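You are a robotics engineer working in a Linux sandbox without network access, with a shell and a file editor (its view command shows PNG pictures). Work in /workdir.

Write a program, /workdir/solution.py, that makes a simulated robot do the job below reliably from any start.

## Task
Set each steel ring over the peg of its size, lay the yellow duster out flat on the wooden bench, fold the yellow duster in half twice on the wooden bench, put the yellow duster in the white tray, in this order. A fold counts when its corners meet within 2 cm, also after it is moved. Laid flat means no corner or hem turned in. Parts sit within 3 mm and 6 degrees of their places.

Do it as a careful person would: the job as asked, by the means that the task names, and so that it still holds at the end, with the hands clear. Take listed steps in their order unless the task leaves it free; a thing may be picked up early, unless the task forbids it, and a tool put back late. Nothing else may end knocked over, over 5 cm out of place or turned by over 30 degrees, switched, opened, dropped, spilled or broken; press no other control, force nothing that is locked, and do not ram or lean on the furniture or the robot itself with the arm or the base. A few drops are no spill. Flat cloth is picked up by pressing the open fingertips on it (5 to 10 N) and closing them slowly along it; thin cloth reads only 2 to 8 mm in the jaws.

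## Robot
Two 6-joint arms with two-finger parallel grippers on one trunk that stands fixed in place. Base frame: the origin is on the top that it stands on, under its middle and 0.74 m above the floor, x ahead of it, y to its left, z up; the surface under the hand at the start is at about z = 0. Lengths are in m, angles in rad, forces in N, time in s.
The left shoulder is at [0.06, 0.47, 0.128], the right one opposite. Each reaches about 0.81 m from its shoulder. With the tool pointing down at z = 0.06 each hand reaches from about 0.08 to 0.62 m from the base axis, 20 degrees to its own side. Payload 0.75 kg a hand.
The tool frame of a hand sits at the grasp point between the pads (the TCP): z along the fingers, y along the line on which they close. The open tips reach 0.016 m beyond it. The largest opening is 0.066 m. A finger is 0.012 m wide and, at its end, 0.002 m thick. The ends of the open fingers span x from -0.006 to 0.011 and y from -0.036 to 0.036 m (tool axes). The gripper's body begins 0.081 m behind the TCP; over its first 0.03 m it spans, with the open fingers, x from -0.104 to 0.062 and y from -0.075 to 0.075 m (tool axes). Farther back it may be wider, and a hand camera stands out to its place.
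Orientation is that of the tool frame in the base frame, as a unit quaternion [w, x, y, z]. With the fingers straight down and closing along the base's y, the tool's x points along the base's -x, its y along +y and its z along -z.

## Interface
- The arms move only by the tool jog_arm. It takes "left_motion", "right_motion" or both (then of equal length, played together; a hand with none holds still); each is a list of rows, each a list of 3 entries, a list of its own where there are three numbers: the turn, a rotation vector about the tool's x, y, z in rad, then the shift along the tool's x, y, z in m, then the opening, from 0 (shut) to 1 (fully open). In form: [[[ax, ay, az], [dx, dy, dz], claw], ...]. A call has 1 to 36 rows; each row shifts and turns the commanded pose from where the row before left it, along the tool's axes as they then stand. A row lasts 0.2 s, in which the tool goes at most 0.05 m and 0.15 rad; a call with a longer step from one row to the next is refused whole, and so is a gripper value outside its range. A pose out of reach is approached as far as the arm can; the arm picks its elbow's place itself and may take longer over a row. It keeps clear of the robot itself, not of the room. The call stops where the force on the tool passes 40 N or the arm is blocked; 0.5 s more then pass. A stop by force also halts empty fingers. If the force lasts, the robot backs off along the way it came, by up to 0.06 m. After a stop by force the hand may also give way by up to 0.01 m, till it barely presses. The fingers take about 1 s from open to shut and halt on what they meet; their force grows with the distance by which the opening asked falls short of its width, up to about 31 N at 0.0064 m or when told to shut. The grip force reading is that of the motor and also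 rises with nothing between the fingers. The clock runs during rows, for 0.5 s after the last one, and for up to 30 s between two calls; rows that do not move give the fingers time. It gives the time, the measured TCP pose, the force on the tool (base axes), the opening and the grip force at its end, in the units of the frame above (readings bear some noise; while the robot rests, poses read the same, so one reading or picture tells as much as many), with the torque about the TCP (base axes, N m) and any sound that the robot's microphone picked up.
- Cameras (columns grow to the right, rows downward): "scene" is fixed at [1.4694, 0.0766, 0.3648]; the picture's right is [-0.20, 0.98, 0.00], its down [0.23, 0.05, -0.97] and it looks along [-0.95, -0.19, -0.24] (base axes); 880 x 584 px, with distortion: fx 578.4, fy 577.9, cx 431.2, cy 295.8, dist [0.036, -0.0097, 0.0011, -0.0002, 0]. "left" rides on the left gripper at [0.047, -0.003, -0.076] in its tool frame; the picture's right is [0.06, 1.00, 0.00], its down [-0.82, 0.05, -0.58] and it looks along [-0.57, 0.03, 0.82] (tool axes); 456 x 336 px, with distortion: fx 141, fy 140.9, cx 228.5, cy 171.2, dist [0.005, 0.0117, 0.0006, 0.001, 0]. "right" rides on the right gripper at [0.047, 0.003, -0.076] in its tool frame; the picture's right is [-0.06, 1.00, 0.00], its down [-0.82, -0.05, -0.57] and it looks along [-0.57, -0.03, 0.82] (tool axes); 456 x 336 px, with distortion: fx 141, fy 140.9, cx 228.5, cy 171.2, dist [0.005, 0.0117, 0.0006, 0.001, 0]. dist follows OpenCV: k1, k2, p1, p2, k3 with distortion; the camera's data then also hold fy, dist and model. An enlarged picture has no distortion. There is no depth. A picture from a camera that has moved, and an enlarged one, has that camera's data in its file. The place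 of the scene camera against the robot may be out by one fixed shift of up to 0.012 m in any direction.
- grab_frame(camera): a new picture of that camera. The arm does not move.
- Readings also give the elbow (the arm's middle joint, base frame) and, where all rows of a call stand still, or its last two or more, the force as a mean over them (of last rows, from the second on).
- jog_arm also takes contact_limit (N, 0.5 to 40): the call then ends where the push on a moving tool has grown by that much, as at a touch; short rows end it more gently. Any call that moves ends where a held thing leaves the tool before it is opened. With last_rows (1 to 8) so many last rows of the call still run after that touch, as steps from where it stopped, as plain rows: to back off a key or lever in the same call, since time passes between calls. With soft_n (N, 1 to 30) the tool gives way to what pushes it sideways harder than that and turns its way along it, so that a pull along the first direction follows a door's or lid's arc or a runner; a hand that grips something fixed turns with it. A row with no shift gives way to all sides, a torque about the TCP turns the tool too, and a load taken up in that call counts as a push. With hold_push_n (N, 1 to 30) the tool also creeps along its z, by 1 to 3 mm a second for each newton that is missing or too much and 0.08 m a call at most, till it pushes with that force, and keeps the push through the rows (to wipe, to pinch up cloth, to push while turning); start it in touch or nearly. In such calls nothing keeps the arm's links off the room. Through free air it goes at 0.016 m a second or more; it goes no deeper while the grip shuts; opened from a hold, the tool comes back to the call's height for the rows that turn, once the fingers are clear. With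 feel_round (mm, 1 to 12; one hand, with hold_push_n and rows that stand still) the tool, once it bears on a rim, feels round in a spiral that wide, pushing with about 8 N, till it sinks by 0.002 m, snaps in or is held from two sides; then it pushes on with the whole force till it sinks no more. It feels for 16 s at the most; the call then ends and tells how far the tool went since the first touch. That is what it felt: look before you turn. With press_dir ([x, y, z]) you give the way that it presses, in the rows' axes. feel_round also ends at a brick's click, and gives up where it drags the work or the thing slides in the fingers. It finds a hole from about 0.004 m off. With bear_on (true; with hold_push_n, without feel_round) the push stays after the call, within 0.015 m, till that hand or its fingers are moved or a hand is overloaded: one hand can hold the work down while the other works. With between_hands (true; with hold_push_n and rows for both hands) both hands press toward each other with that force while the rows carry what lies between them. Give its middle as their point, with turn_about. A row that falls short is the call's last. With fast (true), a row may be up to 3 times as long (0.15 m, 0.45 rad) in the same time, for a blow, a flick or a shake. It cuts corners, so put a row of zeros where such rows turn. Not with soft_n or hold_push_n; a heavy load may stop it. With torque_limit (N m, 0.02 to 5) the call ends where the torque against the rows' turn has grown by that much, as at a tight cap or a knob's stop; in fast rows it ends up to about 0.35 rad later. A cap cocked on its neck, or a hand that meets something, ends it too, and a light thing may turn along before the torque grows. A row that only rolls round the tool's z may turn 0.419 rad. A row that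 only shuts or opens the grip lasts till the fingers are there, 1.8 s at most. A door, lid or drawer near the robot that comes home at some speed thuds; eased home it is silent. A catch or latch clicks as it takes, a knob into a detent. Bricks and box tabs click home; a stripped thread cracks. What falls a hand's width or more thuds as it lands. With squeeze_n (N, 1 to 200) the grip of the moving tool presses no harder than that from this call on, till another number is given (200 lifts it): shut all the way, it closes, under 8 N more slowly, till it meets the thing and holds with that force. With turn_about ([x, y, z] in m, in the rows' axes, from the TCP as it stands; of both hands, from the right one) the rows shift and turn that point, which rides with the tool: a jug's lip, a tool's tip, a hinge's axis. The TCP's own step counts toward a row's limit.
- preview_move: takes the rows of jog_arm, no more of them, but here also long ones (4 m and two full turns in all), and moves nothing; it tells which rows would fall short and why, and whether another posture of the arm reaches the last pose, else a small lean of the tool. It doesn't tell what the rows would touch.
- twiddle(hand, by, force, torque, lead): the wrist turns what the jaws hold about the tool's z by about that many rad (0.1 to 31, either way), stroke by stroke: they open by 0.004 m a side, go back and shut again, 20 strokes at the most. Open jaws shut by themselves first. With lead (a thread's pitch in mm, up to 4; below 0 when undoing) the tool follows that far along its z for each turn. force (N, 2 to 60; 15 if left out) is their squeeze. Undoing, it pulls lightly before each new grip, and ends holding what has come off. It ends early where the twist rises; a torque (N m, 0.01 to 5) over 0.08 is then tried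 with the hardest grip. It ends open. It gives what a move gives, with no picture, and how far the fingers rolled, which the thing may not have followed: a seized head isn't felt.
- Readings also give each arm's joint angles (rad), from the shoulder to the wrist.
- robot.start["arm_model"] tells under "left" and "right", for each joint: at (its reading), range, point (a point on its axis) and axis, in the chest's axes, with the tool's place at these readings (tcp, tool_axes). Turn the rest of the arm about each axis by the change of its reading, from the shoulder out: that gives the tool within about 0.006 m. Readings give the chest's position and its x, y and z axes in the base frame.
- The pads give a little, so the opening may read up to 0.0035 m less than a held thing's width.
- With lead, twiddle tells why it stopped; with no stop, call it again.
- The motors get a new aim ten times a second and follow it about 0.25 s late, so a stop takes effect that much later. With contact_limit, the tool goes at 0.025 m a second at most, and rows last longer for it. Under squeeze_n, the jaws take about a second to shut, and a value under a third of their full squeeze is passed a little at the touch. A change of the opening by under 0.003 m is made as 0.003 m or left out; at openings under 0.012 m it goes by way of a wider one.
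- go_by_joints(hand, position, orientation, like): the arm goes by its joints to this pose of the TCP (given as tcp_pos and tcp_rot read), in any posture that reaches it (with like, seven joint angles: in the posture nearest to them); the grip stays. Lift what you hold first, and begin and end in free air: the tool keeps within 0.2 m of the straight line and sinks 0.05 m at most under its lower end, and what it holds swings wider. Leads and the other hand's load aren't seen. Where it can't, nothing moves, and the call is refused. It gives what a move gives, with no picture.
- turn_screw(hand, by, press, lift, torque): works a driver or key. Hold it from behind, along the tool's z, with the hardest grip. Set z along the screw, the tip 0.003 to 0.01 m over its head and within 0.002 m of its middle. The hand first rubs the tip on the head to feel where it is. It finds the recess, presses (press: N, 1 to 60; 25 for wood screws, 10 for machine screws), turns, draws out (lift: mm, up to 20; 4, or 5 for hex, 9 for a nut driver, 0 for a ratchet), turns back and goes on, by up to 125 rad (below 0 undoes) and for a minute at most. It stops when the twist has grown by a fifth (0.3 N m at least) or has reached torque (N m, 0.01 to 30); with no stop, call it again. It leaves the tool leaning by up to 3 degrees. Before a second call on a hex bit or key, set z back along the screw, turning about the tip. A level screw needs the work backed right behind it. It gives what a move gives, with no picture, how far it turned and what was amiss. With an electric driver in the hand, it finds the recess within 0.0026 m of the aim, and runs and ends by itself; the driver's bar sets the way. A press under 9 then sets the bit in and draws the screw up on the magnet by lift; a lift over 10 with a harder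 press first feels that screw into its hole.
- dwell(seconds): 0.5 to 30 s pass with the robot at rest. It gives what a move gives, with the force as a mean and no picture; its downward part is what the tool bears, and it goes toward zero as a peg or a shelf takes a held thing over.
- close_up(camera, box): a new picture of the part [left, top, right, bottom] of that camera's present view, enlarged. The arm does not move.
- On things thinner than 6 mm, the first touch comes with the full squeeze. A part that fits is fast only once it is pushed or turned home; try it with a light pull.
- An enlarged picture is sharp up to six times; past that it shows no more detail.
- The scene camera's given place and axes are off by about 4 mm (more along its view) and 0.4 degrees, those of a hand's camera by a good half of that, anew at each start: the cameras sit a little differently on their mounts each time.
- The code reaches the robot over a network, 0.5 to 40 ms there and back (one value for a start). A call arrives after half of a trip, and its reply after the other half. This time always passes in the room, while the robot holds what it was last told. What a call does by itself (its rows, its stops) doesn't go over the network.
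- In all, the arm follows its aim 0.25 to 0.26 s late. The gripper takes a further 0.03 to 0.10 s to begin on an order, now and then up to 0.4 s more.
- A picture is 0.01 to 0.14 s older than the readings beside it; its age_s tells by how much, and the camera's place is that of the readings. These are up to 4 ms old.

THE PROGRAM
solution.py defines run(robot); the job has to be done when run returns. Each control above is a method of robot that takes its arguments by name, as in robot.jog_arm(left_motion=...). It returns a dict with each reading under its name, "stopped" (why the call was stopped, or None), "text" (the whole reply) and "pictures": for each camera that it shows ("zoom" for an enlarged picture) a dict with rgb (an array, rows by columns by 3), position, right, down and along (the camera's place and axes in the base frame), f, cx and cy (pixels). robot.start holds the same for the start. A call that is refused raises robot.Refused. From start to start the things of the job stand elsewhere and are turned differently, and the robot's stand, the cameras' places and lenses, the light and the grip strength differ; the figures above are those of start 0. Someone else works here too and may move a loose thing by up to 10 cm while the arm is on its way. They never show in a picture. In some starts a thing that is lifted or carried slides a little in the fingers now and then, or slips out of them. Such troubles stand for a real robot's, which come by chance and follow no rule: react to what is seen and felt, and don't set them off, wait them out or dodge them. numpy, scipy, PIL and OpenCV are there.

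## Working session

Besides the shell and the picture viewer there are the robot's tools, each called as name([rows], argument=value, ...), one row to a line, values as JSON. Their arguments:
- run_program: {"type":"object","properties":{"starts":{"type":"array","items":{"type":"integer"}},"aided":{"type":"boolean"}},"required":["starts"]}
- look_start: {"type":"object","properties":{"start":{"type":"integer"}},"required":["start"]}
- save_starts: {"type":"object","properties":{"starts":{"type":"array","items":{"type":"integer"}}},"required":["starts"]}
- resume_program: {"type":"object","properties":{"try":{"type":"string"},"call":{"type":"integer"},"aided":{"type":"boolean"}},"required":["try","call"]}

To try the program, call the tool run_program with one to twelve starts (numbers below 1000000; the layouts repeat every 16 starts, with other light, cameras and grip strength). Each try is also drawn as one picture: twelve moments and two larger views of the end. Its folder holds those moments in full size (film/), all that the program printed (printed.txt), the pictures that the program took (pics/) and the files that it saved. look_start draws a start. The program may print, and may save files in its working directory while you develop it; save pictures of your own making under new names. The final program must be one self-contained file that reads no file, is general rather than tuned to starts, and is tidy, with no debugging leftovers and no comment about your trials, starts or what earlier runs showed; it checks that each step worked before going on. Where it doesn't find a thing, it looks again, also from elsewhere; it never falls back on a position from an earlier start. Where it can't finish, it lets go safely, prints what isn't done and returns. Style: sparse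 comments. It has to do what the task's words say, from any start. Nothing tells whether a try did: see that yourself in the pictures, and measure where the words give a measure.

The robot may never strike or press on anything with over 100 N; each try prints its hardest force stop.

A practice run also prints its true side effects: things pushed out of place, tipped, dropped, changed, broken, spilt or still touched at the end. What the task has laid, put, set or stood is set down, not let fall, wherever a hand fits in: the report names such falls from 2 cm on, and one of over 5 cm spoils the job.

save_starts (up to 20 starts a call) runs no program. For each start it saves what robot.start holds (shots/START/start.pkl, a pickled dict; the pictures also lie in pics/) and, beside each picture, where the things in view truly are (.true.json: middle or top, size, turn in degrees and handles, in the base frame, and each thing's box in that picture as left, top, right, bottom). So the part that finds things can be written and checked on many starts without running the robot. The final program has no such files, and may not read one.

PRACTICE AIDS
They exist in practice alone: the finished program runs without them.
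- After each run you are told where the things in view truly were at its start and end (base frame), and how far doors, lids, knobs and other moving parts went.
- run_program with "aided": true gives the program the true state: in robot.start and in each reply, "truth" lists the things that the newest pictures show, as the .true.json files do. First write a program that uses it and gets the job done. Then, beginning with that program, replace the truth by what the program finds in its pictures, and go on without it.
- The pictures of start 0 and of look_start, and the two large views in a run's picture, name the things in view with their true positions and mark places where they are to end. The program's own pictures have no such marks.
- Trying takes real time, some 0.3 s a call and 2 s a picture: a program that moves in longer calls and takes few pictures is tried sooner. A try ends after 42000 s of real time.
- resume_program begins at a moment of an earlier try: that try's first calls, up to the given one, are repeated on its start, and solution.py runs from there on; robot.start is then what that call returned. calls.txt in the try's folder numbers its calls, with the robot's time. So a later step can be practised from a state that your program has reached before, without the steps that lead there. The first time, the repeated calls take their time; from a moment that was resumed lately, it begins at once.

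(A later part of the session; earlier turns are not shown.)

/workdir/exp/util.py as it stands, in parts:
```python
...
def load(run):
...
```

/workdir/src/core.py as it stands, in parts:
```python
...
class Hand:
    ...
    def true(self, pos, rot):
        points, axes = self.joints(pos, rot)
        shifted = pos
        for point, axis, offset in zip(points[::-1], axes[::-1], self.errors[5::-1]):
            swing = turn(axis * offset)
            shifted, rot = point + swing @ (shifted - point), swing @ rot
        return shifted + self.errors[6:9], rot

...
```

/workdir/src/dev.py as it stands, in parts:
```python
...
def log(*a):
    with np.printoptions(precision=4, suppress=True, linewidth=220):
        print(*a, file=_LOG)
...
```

```bash
cd /workdir && cat src/rings.py
```

```text
GRASP = np.array([0.0, 0.0, 0.010])
RED = -0.22
TURNED = 2.45
SEARCH = (("right", (0.53, -0.26), 1.3), ("right", (0.3, -0.15), 0.3), ("right", (0.57, -0.17), None),
          ("right", (0.4, -0.03), None), ("left", (0.52, -0.1), -1.4), ("left", (0.3, 0.0), -0.6),
          ("left", (0.62, 0.04), None), ("right", (0.69, -0.13), TURNED), ("right", (0.71, -0.25), TURNED),
          ("right", (0.68, -0.03), TURNED), ("right", (0.2, -0.1), None), ("right", (0.55, -0.42), -0.9),
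          ("left", (0.4, 0.22), None))


class Held:
    """A ring in the jaws: its middle in tool axes, and the tool's tilt that makes it level."""

    def __init__(self, hand, ring):
        pose = hand.now
        rot = axes_of(pose)
        axis = ring.axis @ rot
        self.bore = ring.bore
        self.middle = (ring.middle - pose[:3]) @ rot
        self.tilt = np.arctan2(-axis[0], -axis[2])


class Rings:
    """Finds the rings and sets each over its peg."""

    def __init__(self, body):
        self.body = body
        self.survey = Survey(body.hands)
        self.stand = None
        self.loose = {}
        self.seated = set()
        self.leans = dict.fromkeys(BORES, 0.0)
        self.tried = {bore: [] for bore in BORES}

    def missing(self):
        return [bore for bore in BORES if bore not in self.seated]

    def run(self):
        for count in range(24):
            if not self.missing():
                return
            try:
                if self.stand is None or not self.loose:
                    self.search(*((1, 0.012) if count else (6, 0.05)))
                self.fetch(min(self.loose, key=self.effort))
            except Trouble as trouble:
                pass  # PRINT
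                log('TROUBLE', trouble)  # dev

    def effort(self, bore):
        return norm(self.loose[bore].place[:3] - self.body.right.shoulder) + 0.1 * len(self.tried[bore])

    @contextmanager
    def watching(self, hand, point, distance, yaw=None):
        """Holds the camera over a point. Turned round, the hand sees a far one from above, between its fingers."""
        body, bearing = self.body, hand.bearing(point)
        if yaw != TURNED:
            body.alone(hand, hand.pose(point, yaw, spot=eye(distance, 0.24 - distance / 4)), 0.8 * distance - 0.05, grip=JAW, hold=1)
            yield
            return
        way = [hand.pose(at(hand.shoulder + 0.46 * level(bearing), 0.2), bearing + swing) for swing in (0.0, TURNED)]
        pose = hand.pose(point, bearing + TURNED, spot=eye(0.25, 0.9), spare=0.02, loose=True)
        body.alone(hand, way[0], 0.2, grip=JAW)
        body.move({hand: [way[1], pose]}, hold=2)
        try:
            yield
        finally:
            body.move({hand: way[::-1]})

    def search(self, least, slack):
        """Looks over the bench until the stand and a ring are known."""
        for count, (side, place, yaw) in enumerate(SEARCH):
            if count >= least and self.stand and self.loose:
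                return
            hand, centre = getattr(self.body, side), at(place, 0.0)
            with self.watching(hand, centre, 0.35, yaw):
                DEV['tag'] = 'survey'  # dev
                view = self.body.picture(hand, centre, 1.4)
                for top in self.spots(view, centre, 0.3)[:8]:
                    DEV['tag'] = 'spot'  # dev
                    close = self.body.picture(hand, top, min(6.0, 24 * norm(top - view.pos)))
                    self.note(close, fit_ring(close, top, 0.005, self.missing()), slack)
            self.survey.solve()
            view.locate()
            self.see_stand(view, centre, slack)
            self.survey.solve()
            dev_marks(self)  # dev
        if self.stand is None or not self.loose:
            raise Trouble("the stand or the rings are not to be seen")

    def spots(self, view, centre, half):
        """Tops of what may be rings, apart from those that are done."""
        tops = []
        for top in spot_rings(view, centre, half):
            raised = view.ground(view.project(top), SEAT + THICK)
            pegs = [bore for bore in BORES if self.stand and norm(raised - peg_top(self.stand.place, bore)) < 0.016]
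            if not self.seated.intersection(pegs) and view.clear(top + 0.014 * ROUND).all():
                tops.append(raised if pegs else top)
        return tops

    def see_stand(self, view, centre, slack):
        fits = {bore: fit_peg(view, top, bore, 0.004) for bore, top in spot_pegs(view, centre, 0.3).items()}
        tops = {bore: top for bore, (top, score) in fits.items() if score > 0.5}
        log('   pegs', {b: round(float(s), 2) for b, (t, s) in fits.items()})  # dev
        if len(tops) < 4:
            return
        first, last = max(tops), min(tops)
        yaw = heading(tops[last] - tops[first])
        place = np.r_[tops[first] - PEG_PLACE[first] * level(yaw), yaw]
        off = 0.0 if self.stand is None else norm((place - self.stand.place)[:2])
        stretch = norm(tops[last] - tops[first]) / (PEG_PLACE[last] - PEG_PLACE[first])
        if len(tops) < 6 and (abs(stretch - 1) > 0.04 or 0.025 < off < 0.07):
            return
        if self.stand is None or off > 1.5 * slack:
            self.stand = Mark(place, PEG_TOP, 0.0003)
        for bore, top in tops.items():
            self.survey.add(view, self.stand, top, PEG_PLACE[bore])

    def note(self, view, ring, slack):
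        """Keeps a sighting of a ring; False if it is a poor one or the ring is on its peg."""
        log('   ring', ring.bore, ring.top, round(np.degrees(ring.tilt)), round(ring.score, 2))  # dev
        if ring.score < 0.62 or view.clear(ring.top + ROUND * OUTER[ring.bore] / 2).mean() < 0.9:
            return False
        if self.stand and self.sits(view, ring):
            self.seated.add(ring.bore)
            self.loose.pop(ring.bore, None)
            return False
        mark = self.loose.get(ring.bore)
        if mark is None or norm(mark.place[:3] - ring.top) > slack:
            rivals = [bore for bore, other in self.loose.items() if norm(other.place[:3] - ring.top) < 0.025]
            if (mark or rivals) and norm(ring.top - view.pos) > 0.42:
                return False
            self.loose = {bore: other for bore, other in self.loose.items() if bore not in rivals}
            mark = self.loose[ring.bore] = Mark(np.r_[ring.top, 0.0], THICK + BOARD / 2, 0.006)
        self.survey.add(view, mark, ring.top, ranged=True)
        self.leans[ring.bore] = ring.axis @ level(view.hand.bearing(ring.top))
        return True

    def sits(self, view, ring, peg=None, leeway=0.004):
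        peg = peg_top(self.stand.place, ring.bore) if peg is None else peg
        off = norm((view.ground(view.project(ring.top), SEAT + THICK) - peg)[:2])
        return off < leeway and ring.tilt < 0.15 and ring.top[2] < SEAT + THICK + 0.011

    def fetch(self, bore):
        body, top = self.body, self.loose[bore].place[:3]

        def lean(hand):
            try:
                return hand.pose(top, spot=GRASP, spare=0.003)[4]
            except Trouble:
                return np.pi

        hand = body.right if lean(body.right) <= max(0.7, lean(body.left)) else body.left
        view, ring = self.inspect(hand, bore)
        held = self.grasp(hand, view, ring)
        try:
            if hand is body.right and self.seat(hand, held):
                return
        except Trouble:
            self.stage(hand, held)
            raise
        self.stage(hand, held)

    def inspect(self, hand, bore):
        """A last close look at a ring, which follows it if it has been moved."""
        mark = self.loose.pop(bore)
        top = mark.place[:3]
        for _ in range(3):
            turned = norm((top - hand.shoulder)[:2]) > 0.66 and self.leans[bore] > (0.2 if self.tried[bore] else 0.35)
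            with self.watching(hand, top, 0.17, TURNED if turned else None):
                DEV['tag'] = f'ring{bore}'  # dev
                view = self.body.picture(hand, top, 5.0 if turned else 3.0)
                ring = fit_ring(view, top, 0.009, self.missing())
                found = ring.score > 0.62 and abs(ring.top[2] - top[2]) < 0.012
                wide = None if found else self.body.picture(hand, top, 1.2)
            if found:
                if ring.bore == bore:
                    self.loose[bore] = mark
                if not self.note(view, ring, 0.007):
                    raise Trouble("that ring needs no moving")
                mark = self.loose.pop(ring.bore)
                self.survey.solve()
                rest = THICK + self.ground_under(view, ring, mark.place[2])
                rests = ring.tilt < 0.1 and abs(mark.place[2] - rest) < 0.011
                if rests:
                    mark.height, mark.leeway = rest, 0.0005
                    self.survey.solve()
                view.locate()
                return view, Ring(mark.place[:3], ring.lean * (not rests), ring.bore, ring.score)
            spots = [spot for spot in self.spots(wide, top, 0.15)
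                     if all(norm(spot - other.place[:3]) > 0.025 for other in self.loose.values())]
            if not spots:
                break
            top = min(spots, key=lambda spot: norm(spot - top))
        raise Trouble(f"the {bore} mm ring is not where it was")

    @staticmethod
    def ground_under(view, ring, z):
        """Height of what a level ring lies on, told by the colour round it."""
        around = ring.top - THICK * UP + ROUND * (OUTER[ring.bore] / 2 + 0.008)
        red = (yellowness(view.sample(view.logs, view.project(around))) < RED).mean()
        return BOARD * (red > 0.55 or (red > 0.15 and z > THICK + BOARD / 2))

    def clutter(self, view, centre, half, boards):
        """Places round a point, and which of them something stands on."""
        places, logs, valid = view.plan(centre, half)
        hue = yellowness(logs)
        taken = valid & ((hue > 0.35) | (boards & (hue < RED)))
        for bore, mark in self.loose.items():
            taken |= norm((places - mark.place[:3])[..., :2]) < OUTER[bore] / 2 + 0.003
        if self.stand and centre[2] < SEAT:
            along = (places - self.stand.place[:3]) @ turn(self.stand.place[3] * UP)
            taken |= (abs(along[..., 0] - 0.12) < 0.162) & (abs(along[..., 1]) < 0.035 - 0.05 * along[..., 0])
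        return places, taken

    def grasp(self, hand, view, ring):
        body = self.body
        radius = OUTER[ring.bore] / 2
        opening = min(JAW, 2 * radius + 0.02)
        places, taken = self.clutter(view, at(ring.middle, max(0.0, ring.middle[2] - THICK / 2)), 0.06, ring.middle[2] < 0.013)
        wanted = body.right.pose(peg_top(self.stand.place, ring.bore) + 0.03 * UP, spot=GRASP)[4]
        choices = []
        for swing in np.radians(np.arange(-90, 91, 10)):
            yaw = hand.bearing(ring.middle) + swing
            ahead, aside = ring.axis @ level(yaw), ring.axis @ level(yaw + np.pi / 2)
            tilt = np.clip(wanted - np.arcsin(ahead), -0.45, 0.6)
            try:
                pose = hand.pose(ring.middle + (0.002 + 0.003 * ring.tilt) * UP, yaw, tilt, GRASP, 0.006)
            except Trouble:
                continue
            local = abs((places - ring.middle) @ turn(yaw * UP))
            fingers = (local[..., 0] < 0.011) & (local[..., 1] > radius) & (local[..., 1] < opening / 2 + 0.007)
            cost = 6 * taken[fingers].mean() + 0.25 * swing ** 2 + 3 * abs(aside) + 3 * abs(pose[4] - tilt)
            cost += sum(np.cos(yaw - tried) ** 6 for tried in self.tried[ring.bore][-3:])
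            choices.append((cost + 20 * max(0.0, abs(pose[4]) - 0.85), pose))
        if not choices:
            raise Trouble(f"the {ring.bore} mm ring is out of reach")
        pose = min(choices, key=lambda choice: choice[0])[1]
        dev_grasp(hand, ring, pose)  # dev
        body.ease({hand: moved(pose, (0.016 + radius * np.sin(ring.tilt) / 2) * UP)}, 0.0025, grip=opening)
        for push in range(3):
            if hand.now[2] < pose[2] + 0.002 or (push and hand.force[2] > 9):
                break
            body.shift(hand, (pose[2] - hand.now[2]) * UP, speed=0.06)
        if hand.now[2] < pose[2] + 0.006 + 0.008 * ring.tilt:
            body.move({hand: hand.aim}, grip=0.0)
            if -0.004 < hand.width - 2 * radius < 0.0013:
                held = Held(hand, ring)
                body.rise(hand, hand.now[2] + 0.02)
                return held
            body.move({hand: hand.aim}, grip=opening)
        body.rise(hand, pose[2] + 0.035)
        self.tried[ring.bore].append(pose[3])
        self.loose[ring.bore] = Mark(np.r_[ring.top, 0.0], ring.top[2], 0.006)
        raise Trouble(f"the {ring.bore} mm ring was not gripped well")

    @staticmethod
    def check_grip(hand, held):
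        if hand.width < OUTER[held.bore] - 0.008:
            raise Trouble(f"the {held.bore} mm ring slipped out")

    def stage(self, hand, held):
        """Sets a held ring down on free bench, where the right hand can take it squarely."""
        body, centre = self.body, np.array([0.26, -0.04, 0.0])
        if hand.width < 0.015:
            return
        tilt = np.clip(held.tilt, -0.4, 0.85)
        body.alone(hand, hand.pose(at(centre, 0.05) + 0.07 * level(hand.bearing(centre)), tilt=tilt, spot=held.middle), 0.1)
        self.check_grip(hand, held)
        DEV['tag'] = 'stage'  # dev
        view = body.picture(hand, centre, 1.0)
        places, taken = self.clutter(view, centre, 0.12, True)
        for top in spot_rings(view, centre, 0.14):
            taken |= norm(places - top) < 0.03
        room = np.minimum(cv2.distanceTransform((~taken).astype(np.uint8), cv2.DIST_L2, 5) * GRID, 0.06)
        spot = places[np.unravel_index((room - 0.3 * norm(places - centre)).argmax(), room.shape)]
        lowest = THICK / 2 + OUTER[held.bore] / 2 * abs(np.sin(tilt - held.tilt))
        pose = hand.pose(at(spot, lowest + 0.008), tilt=tilt, spot=held.middle, spare=0.003)
        body.move({hand: moved(pose, 0.05 * UP)})
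        body.ease({hand: pose}, 0.006)
        body.shift(hand, -0.007 * UP)
        body.move({hand: hand.aim}, grip=OUTER[held.bore] + 0.016)
        body.rise(hand, hand.now[2] + 0.03)
        self.loose[held.bore] = Mark(np.r_[at(spot, THICK), 0.0], THICK, 0.006)

    def sight(self, hand, held):
        """Measures the peg and the held ring in one picture."""
        top = peg_top(self.stand.place, held.bore)
        self.body.travel({hand: hand.pose(top, tilt=held.tilt, spot=eye(0.14, -0.02))}, 0.1, hold=1)
        self.check_grip(hand, held)
        rot = axes_of(hand.now)
        guess = hand.now[:3] + rot @ held.middle + THICK / 2 * UP
        DEV['tag'] = f'peg{held.bore}'  # dev
        view = self.body.picture(hand, 0.35 * top + 0.65 * guess, 2.2)
        peg, score = fit_peg(view, top, held.bore, 0.008)
        log('   peg', (peg - top) * 1000, round(score, 2))  # dev
        if score < 0.45:
            self.stand, stand = None, self.stand
            self.see_stand(self.body.picture(hand, top, 1.0), top, 0.0)
            raise Trouble(f"the {held.bore} mm peg is not where it was")
        if norm(peg - top) > 0.004:
            self.stand = Mark(self.stand.place + np.r_[peg - top, 0.0], PEG_TOP, 0.0003)
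        self.survey.add(view, self.stand, peg, PEG_PLACE[held.bore])
        self.survey.solve()
        pixel = view.project(peg)
        view.locate()
        ring = fit_ring(view, guess, 0.009, [held.bore], 0.004, known=True)
        peg = view.ground(pixel, PEG_TOP)
        dev_held(hand, held, ring, peg)  # dev
        if ring.score < 0.3:
            raise Trouble(f"the {held.bore} mm ring is not to be seen in the jaws")
        return peg, Held(hand, ring)

    def seat(self, hand, held):
        """Brings a held ring down over its peg. False if it has to be gripped anew."""
        body = self.body
        for dither in (0.0, -0.0012, 0.0012):
            top = peg_top(self.stand.place, held.bore)
            if not -0.3 < held.tilt < 0.6 or hand.pose(top + 0.025 * UP, None, held.tilt, held.middle, 0.003)[4] > held.tilt + 0.05:
                return False
            peg, seen = self.sight(hand, held)
            held.middle = seen.middle
            held.tilt += (seen.tilt - held.tilt) * (1.0 if abs(seen.tilt - held.tilt) > 0.05 else 0.7)
            over = peg + (THICK / 2 + 0.004) * UP + dither * level(hand.bearing(peg))
            goal = hand.pose(over, None, held.tilt, held.middle, 0.003)
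            if goal[4] > held.tilt + 0.05 or held.tilt > 0.7:
                return False
            body.ease({hand: goal}, 0.0009)
            self.check_grip(hand, held)
            dev_over(self, hand, held, peg)  # dev
            for step in (0.008, 0.006, 0.005, 0.004, 0.004):
                body.shift(hand, -step * UP)
                sunk = goal[2] - hand.now[2]
                log('   sunk', (hand.now - goal) * 1000)  # dev
                if sunk > 0.0155 or hand.force[2] > 11:
                    break
            if sunk > 0.0125:
                body.move({hand: hand.aim}, grip=OUTER[held.bore] + 0.012)
                self.confirm(hand, held.bore, peg)
                return True
            body.rise(hand, goal[2] + 0.012)
        return False

    def confirm(self, hand, bore, peg):
        top = at(peg, SEAT + THICK)
        self.body.move({hand: [moved(hand.aim, 0.045 * UP), hand.pose(top, tilt=0.2, spot=eye(0.16, 0.25))]}, hold=1)
        DEV['tag'] = f'placed{bore}'  # dev
        view = self.body.picture(hand, top, 3.0)
        ring = fit_ring(view, top, 0.012, [bore], known=True)
        dev_placed(view, ring, peg)  # dev
        if ring.score > 0.35 and self.sits(view, ring, peg):
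            self.seated.add(bore)
        else:
            self.loose[bore] = Mark(np.r_[ring.top, 0.0], ring.top[2], 0.006)
```

```bash
cd /workdir && cat src/see.py
```

```text
BORES = (30, 24, 20, 16, 12, 8)
OUTER = dict(zip(BORES, (0.0534, 0.0473, 0.0423, 0.0373, 0.0322, 0.0272)))
PEG_PLACE = dict(zip(BORES, (0.0, 0.0611, 0.1167, 0.1673, 0.2128, 0.2533)))
THICK = 0.014
CHAMFER = 0.0009
BOARD = 0.010
SEAT = 0.0263
PEG_TOP = 0.043
GRID = 0.0015
ROUND = np.stack([level(a) for a in np.linspace(0, 2 * np.pi, 36, endpoint=False)])


class View:
    """An undistorted picture from a hand's camera."""

    def __init__(self, picture, hand):
        self.hand, self.reading, self.opening = hand, hand.reading, hand.width
        self.focal = picture["f"]
        self.middle = np.array([picture["cx"], picture["cy"]])
        pos, rot = self.reading
        axes = Rotation.from_matrix(np.c_[picture["right"], picture["down"], picture["along"]]).as_matrix()
        self.swing = (rot @ hand.mount[1]).T @ axes
        self.locate()
        self.rgb = picture["rgb"]
        self.logs = np.log(cv2.GaussianBlur(self.rgb.astype(np.float32), (0, 0), 0.8) + 6)
        light = np.exp(self.logs).mean(2)
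        self.layers = np.dstack([light / np.median(light), 1.5 * (self.logs[..., 0] - self.logs[..., 2])])

    def locate(self):
        self.pos, rot = self.hand.camera(self.reading)
        self.rot = rot @ self.swing

    def clear(self, points):
        """Which points are in the picture and not behind a finger."""
        pos, rot = self.hand.true(*self.reading)
        lens, rays = (self.pos - pos) @ rot, (points - self.pos) @ rot
        near = lens + rays * (lens[0] - 0.012) / np.maximum(-rays[..., :1], 1e-6)
        far = lens + rays / np.maximum(-rays[..., :1] / (lens[0] + 0.007), rays[..., 2:] / (TIP - lens[2]))
        aside = abs(near[..., 1]) - self.opening / 2
        hidden = (near[..., 2] < TIP + 0.004 - 0.4 * np.maximum(0, aside - 0.005)) & (abs(far[..., 1]) > self.opening / 2 - 0.005)
        return self.inside(self.project(points)) & ~hidden

    def plan(self, centre, half):
        """The ground round a point as seen from above: places, log colours and where they are valid."""
        ticks = np.arange(-half, half + GRID / 2, GRID)
        places = centre + np.stack(np.meshgrid(ticks, ticks, [0.0], indexing="ij"), -1)[:, :, 0]
        valid = self.clear(places)
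        if valid.sum() < 100:
            raise Trouble("the camera does not show the place")
        return places, self.sample(self.logs, self.project(places)), valid

    def project(self, points):
        local = (points - self.pos) @ self.rot
        return self.focal * local[..., :2] / np.maximum(local[..., 2:], 1e-3) + self.middle

    def ground(self, pixels, z):
        flat = (pixels - self.middle) / self.focal
        rays = np.concatenate([flat, np.ones_like(flat[..., :1])], -1) @ self.rot.T
        return self.pos + rays * (z - self.pos[2]) / np.minimum(rays[..., 2:], -0.02)

    def inside(self, pixels, margin=2):
        return ((pixels >= margin) & (pixels < np.array(self.rgb.shape[1::-1]) - margin)).all(-1)

    def pixel(self, point):
        """Size of a pixel at the point."""
        return (point - self.pos) @ self.rot[:, 2] / self.focal

    @staticmethod
    def sample(image, pixels):
        flat = pixels.reshape(-1, pixels.shape[-2], 2).astype(np.float32)
        values = np.concatenate([cv2.remap(image, part, None, cv2.INTER_LINEAR, borderMode=cv2.BORDER_REPLICATE)
                                 for part in np.array_split(flat, len(flat) // 30000 + 1)])
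        return values.reshape(pixels.shape[:-1] + image.shape[2:])

    def grain(self, blur):
        """Edge directions as doubled angles, of nearly unit length where an edge is clear."""
        smooth = cv2.GaussianBlur(self.layers, (0, 0), blur)
        slope = (np.gradient(smooth, axis=1) + 1j * np.gradient(smooth, axis=0)) * blur
        field = (slope ** 2).sum(2) / ((abs(slope) ** 2).sum(2) + 0.07 ** 2)
        return np.dstack([field.real, field.imag]).astype(np.float32)

    def normals(self, points, tangents):
        pixels = self.project(points)
        along = unit(self.project(points + 1e-4 * tangents) - pixels)
        return pixels, along[..., ::-1] * [1, -1]

    def agreement(self, grain, points, tangents):
        pixels, across = self.normals(points, tangents)
        doubled = np.stack([across[..., 0] ** 2 - across[..., 1] ** 2, 2 * across[..., 0] * across[..., 1]], -1)
        return (self.sample(grain, pixels) * doubled).sum(-1) * self.inside(pixels)

    def snap(self, model, start, spread, windows):
        """Fits model(x) -> (points, tangents) to the edges nearby; gives x and which points lie on one."""
        x = np.array(start, float)
        for window in windows:
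            points, tangents = model(x)
            pixels, across = self.normals(points, tangents)
            size = self.pixel(points.mean(0))
            span = max(2.5, window / size)
            steps = np.linspace(-span, span, 41)
            profile = self.sample(self.layers, pixels[:, None] + across[:, None] * steps[:, None])
            strength = norm(gaussian_filter1d(profile, 1.5, axis=1, order=1, mode="nearest")) * 20 / span
            peak = (strength * np.exp(-0.7 * (steps / span) ** 2)).argmax(1)
            weight = strength ** 2 * (abs(np.arange(41) - peak[:, None]) <= 3) + 1e-12
            edges = pixels + across * ((weight * steps).sum(1) / weight.sum(1))[:, None]
            seen = self.inside(pixels, 4) & (strength[np.arange(len(peak)), peak] > 0.025) & (abs(peak - 20) < 18)
            noise = max(0.5, 0.12 * span)

            def misfit(x):
                off = ((self.project(model(x)[0]) - edges) * across).sum(1) / noise
                return np.r_[np.sign(off) * np.sqrt(np.log1p(off ** 2)) * seen, (x - start) / spread]

            x = least_squares(misfit, x, x_scale=spread, max_nfev=12).x
        return x, seen & (abs(misfit(x)[:len(seen)]) < 1.3)


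def ring_edges(top, lean, bore, sight=None, bias=0.0):
    """Rims of a ring's upper face, with its chamfers if a line of sight is given; lean is its turn about x and y."""
    axes = turn(np.r_[lean, 0.0])
    spokes, axis = ROUND @ axes.T, axes[:, 2]
    outward = np.r_[spokes, -spokes]
    rims = np.r_[spokes * OUTER[bore] / 2, spokes * bore / 2000] + bias * outward
    if sight is None:
        rims -= CHAMFER * np.r_[0.45 * spokes, -spokes]
    else:
        rims -= CHAMFER * np.where(((outward + axis) @ sight < 0)[:, None], axis, outward)
    return np.asarray(top)[..., None, :] + rims, np.cross(axis, outward)


class Ring:
    def __init__(self, top, lean, bore, score):
        self.top, self.lean, self.bore, self.score = top, lean, bore, score
        self.axis = turn(np.r_[lean, 0.0])[:, 2]
        self.middle = top - self.axis * THICK / 2
        self.tilt = norm(lean)


def fit_ring(view, top, reach, bores, depth=0.008, known=False):
    """The ring whose upper face best fits the picture within reach of top."""
    step = max(0.0013, reach / 9)
    grain = view.grain(max(1.0, 0.7 * step / view.pixel(top)))
    sight = unit(top - view.pos)
    side = unit(np.cross(sight, level(0.3)))
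    ticks = np.arange(-reach, reach + 1e-6, step)
    places = np.array([top + a * side + b * np.cross(sight, side) for a in ticks for b in ticks if np.hypot(a, b) <= reach])
    places = view.ground(view.project(places), top[2])
    tilts = [np.zeros(2)] + [lean * spoke[:2] for lean in (0.28, 0.55) for spoke in ROUND[::4 if lean < 0.4 else 3]]
    tilts = [lean for lean in tilts if not lean.any() or turn(np.r_[lean, 0.0])[:, 2] @ sight < -0.3]
    sight = None if known else sight
    trials = []
    for bore in bores:
        for lean in tilts:
            tops = np.concatenate([places + unit(places - view.pos) * d for d in ((0.0,) if lean.any() else (-depth, 0.0, depth))])
            points, tangents = ring_edges(tops, lean, bore, sight)
            match = view.agreement(grain, points[:, ::2], tangents[::2]).mean(1)
            trials.append((match.max() - 0.1 * norm(lean), bore, np.r_[tops[match.argmax()], lean, 0.0]))
    grain = view.grain(max(1.0, 0.0005 / view.pixel(top)))

    def refine(bore, start, sight, windows):
        def model(x):
            return ring_edges(x[:3], x[3:5], bore, sight, x[5])
        x, _ = view.snap(model, start, np.array([0.006, 0.006, 0.006, 0.15, 0.15, 0.0001]), windows)
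        return Ring(x[:3], x[3:5], bore, view.agreement(grain, *model(x)).mean())

    rings = [refine(bore, start, sight, (0.003, 0.002, 0.0012, 0.001))
             for _, bore, start in sorted(trials, key=lambda trial: -trial[0])[:4]]
    ring = max(rings, key=lambda ring: ring.score - 0.1 * ring.tilt - 4 * abs(ring.top[2] - top[2]))
    face = refine(ring.bore, np.r_[ring.top, ring.lean, 0.0], None, (0.0012, 0.001))
    return Ring(face.top, face.lean, ring.bore, max(ring.score, face.score))


def peaks(score, least, apart):
    found = np.argwhere((score == maximum_filter(score, apart)) & (score > least))
    return sorted(map(tuple, found), key=lambda index: -score[index])


def yellowness(logs):
    """About 0 for wood and greys, above for yellow, below for red."""
    return 2.25 * logs[..., 1] - 1.25 * logs[..., 0] - logs[..., 2]


def band(image, inner, outer):
    """Mean of a plan image over a circular band round each place."""
    count = int(outer / GRID) + 1
    radius = norm(np.mgrid[-count:count + 1, -count:count + 1].T) * GRID
    kernel = np.clip((outer - radius) / GRID + 0.5, 0, 1) * (radius >= inner)
    return cv2.filter2D(image.astype(np.float32), -1, kernel / kernel.sum())


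def spot_rings(view, centre, half):
    """Places that look like a bright grey band round a hole."""
    places, logs, valid = view.plan(at(centre, THICK + BOARD / 2), half)
    light, warmth = logs.mean(2), logs[..., 0] - logs[..., 2]
    cold = np.percentile(warmth[valid], 65) - warmth
    steel = np.clip((cold - 0.22) / 0.16, 0, 1) * np.clip((light - np.median(light[valid]) + 0.3) / 0.2, 0, 1)
    steel *= valid & (cold < 0.95)
    scores = [band(steel, bore / 2000, outer / 2) - 0.55 * band(steel, 0, bore / 2500)
              - 0.55 * band(steel, outer / 2 + 0.002, outer / 2 + 0.008) for bore, outer in OUTER.items()]
    return [places[index] for index in peaks(np.max(scores, 0) * valid, 0.36, 31)]


def peg_top(stand, bore):
    """A stand is [x, y, z, yaw] of the top of its largest peg."""
    return stand[:3] + PEG_PLACE[bore] * level(stand[3])


def fit_peg(view, top, bore, reach):
    """The place and score of the peg's top that best fits the picture within reach of top."""
    far = ROUND @ unit(at(top - view.pos, 0)) > 0
    tangents = np.cross(UP, ROUND)

    def model(x):
        rim = ROUND * (bore / 2000 - 0.0005 + x[2]) - np.outer(np.where(far, 0.0015, PEG_TOP - SEAT), UP)
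        return at(x, top[2]) + rim, tangents

    step = max(0.0008, reach / 8)
    ticks = np.arange(-reach, reach + 1e-6, step)
    shifts = np.stack(np.meshgrid(ticks, ticks, [0.0]), -1).reshape(-1, 1, 3)
    grain = view.grain(max(1.0, 0.7 * step / view.pixel(top)))
    match = view.agreement(grain, model(at(top, 0))[0] + shifts, tangents).mean(1)
    x, _ = view.snap(model, at(top, 0) + shifts[match.argmax(), 0], np.array([0.003, 0.003, 0.0003]), (0.002, 0.0012, 0.001))
    return at(x, top[2]), view.agreement(view.grain(max(1.0, 0.0005 / view.pixel(top))), *model(x)).mean()


def spot_pegs(view, centre, half, least=3.6):
    """{bore: top} for a row of dark grey discs with the stand's spacing and sizes."""
    places, logs, valid = view.plan(at(centre, (PEG_TOP + SEAT) / 2), half)
    row, sizes = np.array(list(PEG_PLACE.values())), np.array(BORES) / 2000 - 0.0005
    red = 2 * logs[..., 0] - logs[..., 2]
    scores = np.array([band(red, size + 0.002, size + 0.006) - band(red, 0.4 * size, size + 0.0005) for size in sizes])
    rough = np.array([abs(band(red, 0.4 * size, size) - band(red, 0, 0.5 * size)) for size in sizes])
    scores = (scores - rough) * (band(valid, 0, 0.006) > 0.9)
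    found = peaks(scores.max(0), 0.35, 17)[:30]
    spots, radii = np.array([places[i] for i in found]), np.array([sizes[scores[:, i, j].argmax()] for i, j in found])
    best, pegs = least, {}
    for i, j in np.ndindex(len(spots), len(spots)):
        for k in range(4):
            scale = norm(spots[j] - spots[i]) / (row[k + 2] - row[k])
            if abs(scale - 1) < 0.15:
                guesses = spots[i] + np.outer((row - row[k]) * scale, unit(spots[j] - spots[i]))
                misses = (norm(guesses[:, None] - spots) / 0.012) ** 2 + ((radii - sizes[:, None] * scale) / 0.005) ** 2
                fits = np.maximum(0, 1 - misses.min(1))
                if fits.sum() - abs(scale - 1) > best:
                    best = fits.sum() - abs(scale - 1)
                    pegs = {bore: spots[n] for bore, n, fit in zip(BORES, misses.argmin(1), fits) if fit > 0}
    return {bore: view.ground(view.project(spot + UP * (PEG_TOP - SEAT) / 2), PEG_TOP) for bore, spot in pegs.items()}


class Mark:
    """A thing that stays in place while it is seen from several sides: [x, y, z, yaw]."""

    def __init__(self, place, height, leeway):
        self.place, self.height, self.leeway = np.array(place, float), height, leeway


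class Survey:
    """Learns the arms' errors and the marks' places together from sightings."""

    def __init__(self, hands):
        self.hands = hands
        self.sightings = []

    def add(self, view, mark, point, along=0.0, ranged=False):
        pos, rot = view.hand.camera(view.reading)
        self.sightings.append((view.hand, view.reading, (point - pos) @ rot, mark, along, ranged))

    def solve(self):
        marks = list({id(sighting[3]): sighting[3] for sighting in self.sightings}.values())
        count = len(ARM_ERRORS)
        for sweep in range(4):
            weights = np.concatenate([1 / ARM_ERRORS] * 2 + [[1, 1, 1 / mark.leeway, 1] for mark in marks])
            misses = np.concatenate([-hand.errors for hand in self.hands]
                                    + [[0, 0, mark.height - mark.place[2], 0] for mark in marks])
            matrix, values, frames = [np.diag(weights)], [weights * misses], {}
            for hand, reading, local, mark, along, ranged in self.sightings:
                if id(reading) not in frames:
                    frames[id(reading)] = hand.camera(reading) + hand.joints(*reading)
                pos, rot, points, axes = frames[id(reading)]
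                ray, distance = rot @ unit(local), norm(local)
                point = mark.place[:3] + along * level(mark.place[3])
                slopes = np.zeros((3, len(weights)))
                first, place = count * self.hands.index(hand), 2 * count + 4 * marks.index(mark)
                slopes[:, first:first + count] = np.r_[np.cross(axes, point - points), np.eye(3),
                                                       np.cross(reading[1].T, point - pos), reading[1].T].T
                slopes[:, place:place + 4] = -np.c_[np.eye(3), along * level(mark.place[3] + np.pi / 2)]
                scale = (np.eye(3) - np.outer(ray, ray)) / (0.0005 + 0.002 * distance)
                scale += np.outer(ray, ray) / (distance * (0.015 if ranged else 1.0))
                miss = scale @ (point - pos - rot @ local)
                trust = 1 / np.sqrt(1 + miss @ miss / (400, 36, 9, 9)[sweep])
                matrix.append(trust * scale @ slopes)
                values.append(trust * miss)
            matrix = np.vstack(matrix)
            change = np.linalg.solve(matrix.T @ matrix, matrix.T @ np.concatenate(values))
            for hand, part in zip(self.hands, change[:2 * count].reshape(2, -1)):
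                hand.errors = hand.errors + part
            for mark, part in zip(marks, change[2 * count:].reshape(-1, 4)):
                mark.place = mark.place + part
        if marks: log('   survey misses', np.sort([norm(v) for v in values[1:]])[[len(values) // 2 - 1, -1]], len(values) - 1)  # dev
```

```bash
cd /workdir && cat > exp/rolls.py <<'E'
import re,sys,numpy as np,collections
D=collections.defaultdict(list)
for d in sys.argv[1:]:
    for l in open(d+'/log.txt'):
        m=re.match(r'PINCH (\w+) (\w+) (\d+).*off \[(.*?)\] roll (-?\d+)/(-?\d+) tilt (\S+) F (\S+) w (\S+)',l)
        if m: D[m[1],m[2]].append([*map(float,m[4].split()),float(m[5]),float(m[8])])
for k,v in sorted(D.items()):
    v=np.array(v); print(k,len(v),'mean',v.mean(0).round(1),'sd',v.std(0).round(1))
E
python3 exp/rolls.py runs/023_start*; grep -h "^SEATED" runs/023_start*/log.txt | cut -c1-80; for d in runs/023_start*; do grep -B1 -m1 "^SEATED" $d/log.txt >/dev/null; awk '/^SEATED/{print FILENAME, last; exit} /^  \[/{last=$1" "$2}' $d/log.txt; tac $d/log.txt | grep -m1 "^  \[" | cut -c1-30; done
python3 - <<'E'
import json,glob
for s in range(16):
    T={}
    for f in glob.glob(f'/workdir/shots/{s}/pics/*.true.json'):
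        j=json.load(open(f)); j=j if isinstance(j,list) else j.get('things',j)
        for t in j: T[t['name']]=t
    r=[(round(t['centre'][0],2),round(t['centre'][1],2)) for n,t in T.items() if 'setting ring' in n]
    tr=[t for n,t in T.items() if 'tray' in n]
    print(s,r,[(t['centre'],t.get('turn')) for t in tr])
E
```

```text
('apex', 'left') 34 mean [0.7 0.7 0.5 1.4 7.8] sd [0.9 0.8 1.6 3.6 0.9]
('first', 'left') 47 mean [0.7 0.3 0.9 0.7 8.3] sd [0.9 0.8 1.7 4.2 1.6]
('fold1', 'left') 21 mean [ 0.5  0.5  1.5 -1.3  8.5] sd [1.  1.  1.5 3.9 0.9]
('fold1', 'right') 22 mean [-0.2  0.   1.6 -1.2  7.2] sd [1.2 1.8 1.5 5.9 1.3]
('fold2', 'left') 24 mean [ 0.8  0.2  0.8 -1.6 10.1] sd [1.  0.8 1.2 2.6 2.2]
('middle', 'left') 16 mean [1.5 0.4 4.3 1.9 9. ] sd [0.9 1.  2.2 2.7 1.5]
('pair', 'left') 27 mean [0.4 0.6 0.4 0.4 9.5] sd [1.  0.9 1.4 2.8 1.9]
('pair', 'right') 26 mean [-0.8  0.1  1.3  0.6  7.9] sd [0.8 1.1 2.5 3.7 1. ]
('stow', 'left') 39 mean [ 0.6  0.4  1.5 -0.9  9.1] sd [0.8 0.8 1.9 3.4 1.7]
('trail', 'right') 40 mean [-0.5  0.8  0.8  4.2  7.2] sd [0.8 1.  2.1 4.5 1.2]
SEATED {8, 12, 16, 20, 24, 30} 214.9 OFF [ 0.0019 -0.0004  0.    ]
SEATED {8, 12, 16, 20, 24, 30} 152.1 OFF [ 0.0023  0.0009 -0.0001]
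SEATED {8, 16, 20, 24, 30} 565.5 OFF [0.0038 0.0088 0.0002]
SEATED {8, 12, 16, 20, 24, 30} 229.1 OFF [ 0.0016  0.0009 -0.0001]
SEATED {8, 12, 16, 20, 24, 30} 189.9 OFF [0.0033 0.0068 0.    ]
SEATED {8, 12, 16, 20, 24, 30} 250.5 OFF [ 0.0055 -0.0021  0.0001]
SEATED {8, 16, 20, 24, 30} 1096.5 OFF [ 0.0017 -0.0016  0.0001]
SEATED {8, 12, 16, 20, 24, 30} 310.7 OFF [0.0025 0.0026 0.    ]
SEATED {8, 12, 16, 20, 24, 30} 183.3 OFF [ 0.0041  0.0025 -0.    ]
SEATED {8, 12, 16, 20, 24, 30} 785.2 OFF [ 0.0011 -0.001   0.    ]
SEATED {8, 12, 16, 20, 24, 30} 242.5 OFF [0.0051 0.0007 0.0001]
SEATED {8, 12, 16, 20, 24, 30} 251.8 OFF [-0.0067 -0.0009  0.0001]
runs/023_start64/log.txt [803s t=214.9
  [7196s t=1112.8 #985] L [0.2
runs/023_start67/log.txt [574s t=152.1
  [7193s t=1064.5 #919] L [0.4
runs/023_start69/log.txt [1938s t=565.5
  [6026s t=1115.8 #921] L [0.4
runs/023_start70/log.txt [906s t=229.1
  [7190s t=983.0 #841] L [0.25
runs/023_start72/log.txt [766s t=189.9
  [6289s t=968.4 #884] L [0.56
runs/023_start73/log.txt [913s t=250.5
  [6713s t=1052.8 #927] L [0.5
runs/023_start74/log.txt [3382s t=1096.5
  [7114s t=1636.9 #1031] L [0.
runs/023_start75/log.txt [1089s t=310.7
  [6705s t=1072.2 #891] L [0.4
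runs/023_start76/log.txt [703s t=183.3
  [7192s t=1002.5 #790] L [0.1
runs/023_start77/log.txt [2410s t=785.2
  [7198s t=1501.8 #1044] L [0.
runs/023_start78/log.txt [949s t=242.5
  [7178s t=1171.7 #1035] L [0.
runs/023_start79/log.txt [907s t=251.8
  [7186s t=1078.3 #925] L [0.1Traceback (most recent call last):
  File "<stdin>", line 9, in <module>
KeyError: 'centre'
```

```bash
cd /workdir && cat exp/mock.py && cat exp/sub.py && cat exp/util.py
```

```text
"""Kinematic stand-in with a crude renderer for smoke tests: python3 exp/mock.py START"""
import sys, os, pickle, json, numpy as np, importlib.util, cv2
from scipy.spatial.transform import Rotation as Rot
class Refused(Exception): pass
NM={'eight':8,'twelve':12,'sixteen':16,'twenty':20,'twenty-four':24,'thirty':30}
OD=dict(zip((30,24,20,16,12,8),(.0534,.0473,.0423,.0373,.0322,.0272))); PP=dict(zip((30,24,20,16,12,8),(0,.0611,.1167,.1673,.2128,.2533)))
class Robot:
    Refused=Refused
    def __init__(s,n):
        s.start=pickle.load(open(f'/workdir/shots/{n%16}/start.pkl','rb')); T={}
        for c in ('scene','left','right'):
            d=json.load(open(f'/workdir/shots/{n%16}/pics/000_{c}.true.json'))
            for t in (d if isinstance(d,list) else d.get('things',d)): T[t['name']]=t
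        T.setdefault('ring stand',dict(name='ring stand',centre=[.53,-.3,.02]))
        s.start['truth']=list(T.values()); s.t=0; s.calls=0; s.pics=0; s.T=T
        s.rings={NM[t['name'].split()[0]]:t for t in T.values() if 'setting ring' in t['name']}; s.sy=[t for t in T.values() if 'ring stand' in t['name']][0]['centre'][1]
        s.p={h:np.array(s.start[h+'_tcp_pos']) for h in('left','right')}; s.R={}; s.w={h:.066 for h in s.p}; s.held={}; s.m={}
        for h in s.p:
            w,x,y,z=s.start[h+'_tcp_rot']; R=s.R[h]=Rot.from_quat([x,y,z,w]).as_matrix(); c=s.start['pictures'][h]
            s.m[h]=((c['position']-s.p[h])@R,R.T@np.c_[c['right'],c['down'],c['along']])
        s.cloth=np.array([t for t in T.values() if 'yellow duster' in t['name']][0]['own_corners'])
        s.state=0; s.was={h:False for h in s.p}; s.tray=np.array(T.get('duster tray',dict(centre=[.595,s.sy+.65]))['centre'][:2])
        c=s.cloth.mean(0); s.cloth=c+np.array([[-.09,.04,0],[0,-.08,0],[.07,0,0],[.02,.09,0]])
    def cloth_step(s):
        shut={h:s.w[h]<.005 and h not in s.held for h in s.p}; L,R=[s.p[h]+.016*s.R[h][:,2] for h in s.p]; y=s.sy+.385; a=.1445; st=s.state
        opened=s.was['left'] and not shut['left']; s.was=shut; P=None
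        if st==0 and shut['left'] and L[1]>.36 and L[2]<.08: P=[L[:2],L[:2]+[-.06,-.3],L[:2]+[0,-.37],L[:2]+[.07,-.3]]
        elif st==1 and opened: P=[R[:2]-[0,.02],[.37,y+.01],L[:2]]
        elif st==2 and opened: P=[[.15,y-.1],[.36,y-a],[.36,y+a],[.18,y+.1]]
        elif st==3 and opened: P=[[.15,y-a],[.439,y-a],[.439,y+a],[.15,y+a]]
        elif st==4 and opened: P=[[.15,y-a],[.295,y-a],[.295,y+a],[.15,y+a]]
        elif st==5 and opened: P=[[.15,y-a],[.295,y-a],[.295,y],[.15,y]]
        elif st==6 and opened: P=s.tray+np.array([[-1,-1],[1,-1],[1,1],[-1,1]])*.072
        if P is not None: s.state+=1; s.cloth=np.c_[np.array(P),np.zeros(len(P))]
    def reply(s,**k):
        s.cloth_step()
        r={a:b for a,b in s.start.items() if a!='pictures'}; r.update(time=s.t,stopped=None,text='',pictures={})
        for h in s.p:
            q=Rot.from_matrix(s.R[h]).as_quat(); r[h+'_tcp_pos']=s.p[h].tolist(); r[h+'_tcp_rot']=[q[3],*q[:3]]; r[h+'_width']=max(s.w[h],OD[s.held[h][0]]-.001 if h in s.held else .0035)
            r[h+'_force']=[0,0,12. if s.p[h][2]<.0175 and not s.held else 0]
        r.update(k); s.calls+=1; return r
    def jog_arm(s,left_motion=None,right_motion=None,**o):
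        if left_motion and right_motion: assert len(left_motion)==len(right_motion)
        k=3 if o.get('fast') else 1; json.dumps([left_motion,right_motion,o])
        for h,m in (('left',left_motion),('right',right_motion)):
            if not m: continue
            assert 1<=len(m)<=36; n=len(m)
            for a,d,g in m:
                assert np.linalg.norm(d)<=.05*k and 0<=g<=1 and np.linalg.norm(a)<=.15*k,(a,d,g)
                s.p[h]=s.p[h]+s.R[h]@d; s.R[h]=s.R[h]@Rot.from_rotvec(a).as_matrix(); s.w[h]=g*.066
                w=s.p[h]-.2*s.R[h][:,2]-[.06,.47 if h=='left' else -.47,.128]
                if np.linalg.norm(w)>.607: print('FAR',h,s.p[h].round(3),np.linalg.norm(w).round(3),round(s.t,1))
                if h in s.held:
                    b,l=s.held[h]; c=s.p[h]+s.R[h]@l
                    if s.w[h]>OD[b]: del s.held[h]; c[2]=.0333 if c[2]>.025 else .007
                    s.rings[b]['centre']=c.tolist()
                else:
                    for b,t in s.rings.items():
                        l=(t['centre']-s.p[h])@s.R[h]
                        if s.w[h]<OD[b] and np.linalg.norm(l-[0,0,.01])<.012: s.held[h]=(b,l)
        s.t+=n*.2+.5; return s.reply()
    def go_by_joints(s,**k):
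        json.dumps(k); h=k["hand"]; w,x,y,z=k["orientation"]; s.p[h]=np.array(k["position"]); s.R[h]=Rot.from_quat([x,y,z,w]).as_matrix(); return s.reply()
    def dwell(s,seconds): s.t+=seconds; return s.reply()
    def close_up(s,camera,box):
        c=s.start['pictures'][camera]; H,W=c['rgb'].shape[:2]; assert 0<=box[0]<box[2]<=W and 0<=box[1]<box[3]<=H,box
        s.pics+=1
        if camera=='scene': return dict(pictures={'zoom':c},text='',stopped=None,truth=s.reply()['truth'])
        k=W/(box[2]-box[0]); f=c['f']*k; m=(np.array([c['cx'],c['cy']])-box[:2])*k; pos=s.p[camera]+s.R[camera]@s.m[camera][0]; R=s.R[camera]@s.m[camera][1]
        im=np.zeros((H,W,3),np.uint8); im[:]=(180,135,95); a=np.linspace(0,6.283,48); C=np.c_[np.cos(a),np.sin(a),0*a]
        def poly(P,col,hull=False):
            q=(np.array(P)-pos)@R
            if q[:,2].min()<.02:
                q=np.array([p for a,b in zip(q,np.roll(q,-1,0)) for p in ([a] if a[2]>=.02 else [])+([a+(b-a)*(.02-a[2])/(b[2]-a[2])] if (a[2]-.02)*(b[2]-.02)<0 else [])])
                if len(q)<3: return
            u=((f*q[:,:2]/q[:,2:]+m)*16).astype(np.int32); cv2.fillPoly(im,[cv2.convexHull(u) if hull else u],col,cv2.LINE_AA,4)
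        for x in np.arange(.365,.69,.033): poly([[x,s.sy-.035,.01],[x+.034,s.sy-.035,.01],[x+.034,s.sy+.195,.01],[x,s.sy+.195,.01]],(130,75,78)); poly([[x,s.sy-.03,.026],[x+.034,s.sy-.03,.026],[x+.034,s.sy+.03,.026],[x,s.sy+.03,.026]],(200,140,85))
        for q in np.ndindex(4,4): poly(np.c_[s.tray-.11+(np.array([[0,0],[1,0],[1,1],[0,1]])+q)*.055,[.022]*4],(230,228,225))
        poly(s.cloth*[1,1,0],(215,185,50),True)
        for b in OD: p=np.array([.41+PP[b],s.sy,0]); r=b/2000-.0005; poly(np.r_[p+C*r+[0,0,.0263],p+C*r+[0,0,.0415]],(70,70,72),True)
        for b,t in sorted(s.rings.items(),key=lambda x:x[1]['centre'][2]):
            p=np.array(t['centre'])+[0,0,.007]; poly(p+C*(OD[b]/2-.0004),(225,225,228)); poly(p+C*(b/2000+.0004),(90,70,60))
        im=np.clip(im+np.random.normal(0,2,im.shape),0,255).astype(np.uint8)
        return dict(text='',stopped=None,truth=s.reply()['truth'],pictures={'zoom':dict(rgb=im,position=pos.tolist(),right=R[:,0],down=R[:,1],along=R[:,2],f=f,cx=m[0],cy=m[1])})
if __name__=='__main__':
    import time
    for n in map(int,sys.argv[1:]):
        d=f'/tmp/mock/000_start{n}'; os.system(f'rm -rf {d}'); os.makedirs(d); os.chdir(d); t0=time.time()
        sp=importlib.util.spec_from_file_location('sol','/workdir/solution.py'); m=importlib.util.module_from_spec(sp); sp.loader.exec_module(m)
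        r=Robot(n); getattr(m,'DEV',{})['once']=1; m.run(r); print(n,'time',round(r.t),'calls',r.calls,'pics',r.pics,'cpu',round(time.time()-t0),'rings',len(r.rings),'cloth state',r.state)
def sub(path, old, new, n=1):
    s=open(path).read(); assert s.count(old)==n,(path,old,s.count(old)); open(path,'w').write(s.replace(old,new))
def between(path, a, b, new):
    s=open(path).read(); i=s.index(a); j=s.index(b,i) if b else len(s); open(path,'w').write(s[:i]+new+s[j:])
C,S,H,R,K,D=[f'/workdir/src/{n}.py' for n in ('core','see','sheet','rings','cloth','dev')]
import pickle, cv2, numpy as np, sys, glob, os
from PIL import Image, ImageDraw
def load(run):
    if not run.startswith('/'): run='/workdir/runs/'+run
    L=[]
    with open(run+'/log.pkl','rb') as f:
        while True:
            try: e=pickle.load(f)
            except Exception: break
            L.append(e)
    return L
def pic(e):
    return dict(e['pic'],rgb=cv2.imdecode(np.frombuffer(e['png'],np.uint8),1))
def grid(items,out='/tmp/a.png',cols=6,w=300,aspect=0.7):
    if os.path.exists(out): os.remove(out)
    h=int(w*aspect); m=Image.new('RGB',(w*cols,h*((len(items)+cols-1)//cols)))
    for k,it in enumerate(items):
        if it is None: continue
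        rgb,t=it; i=Image.fromarray(rgb); s=min(w/i.width,h/i.height); i=i.resize((int(i.width*s),int(i.height*s)),Image.LANCZOS); ImageDraw.Draw(i).text((3,3),t,fill=(0,255,0)); m.paste(i,(k%cols*w,k//cols*h))
    m.save(out)
if __name__=='__main__':
    # util.py cols w tagregex runs...
    import re
    cols,w,rx=int(sys.argv[1]),int(sys.argv[2]),sys.argv[3]; items=[]
    for r in sys.argv[4:]:
        r=os.path.basename(r.rstrip('/'))
        row=[(pic(e)['rgb'],f"{r.split('start')[-1]}:{e['n']} {e['tag']}") for e in load(r) if re.search(rx,e['tag']+'#'+str(e['n'])+'#'+e['cam'])]
        items+=row+([None]*(-len(row)%cols) if len(row)>cols//2 else [])
    grid(items,cols=cols,w=w)
```

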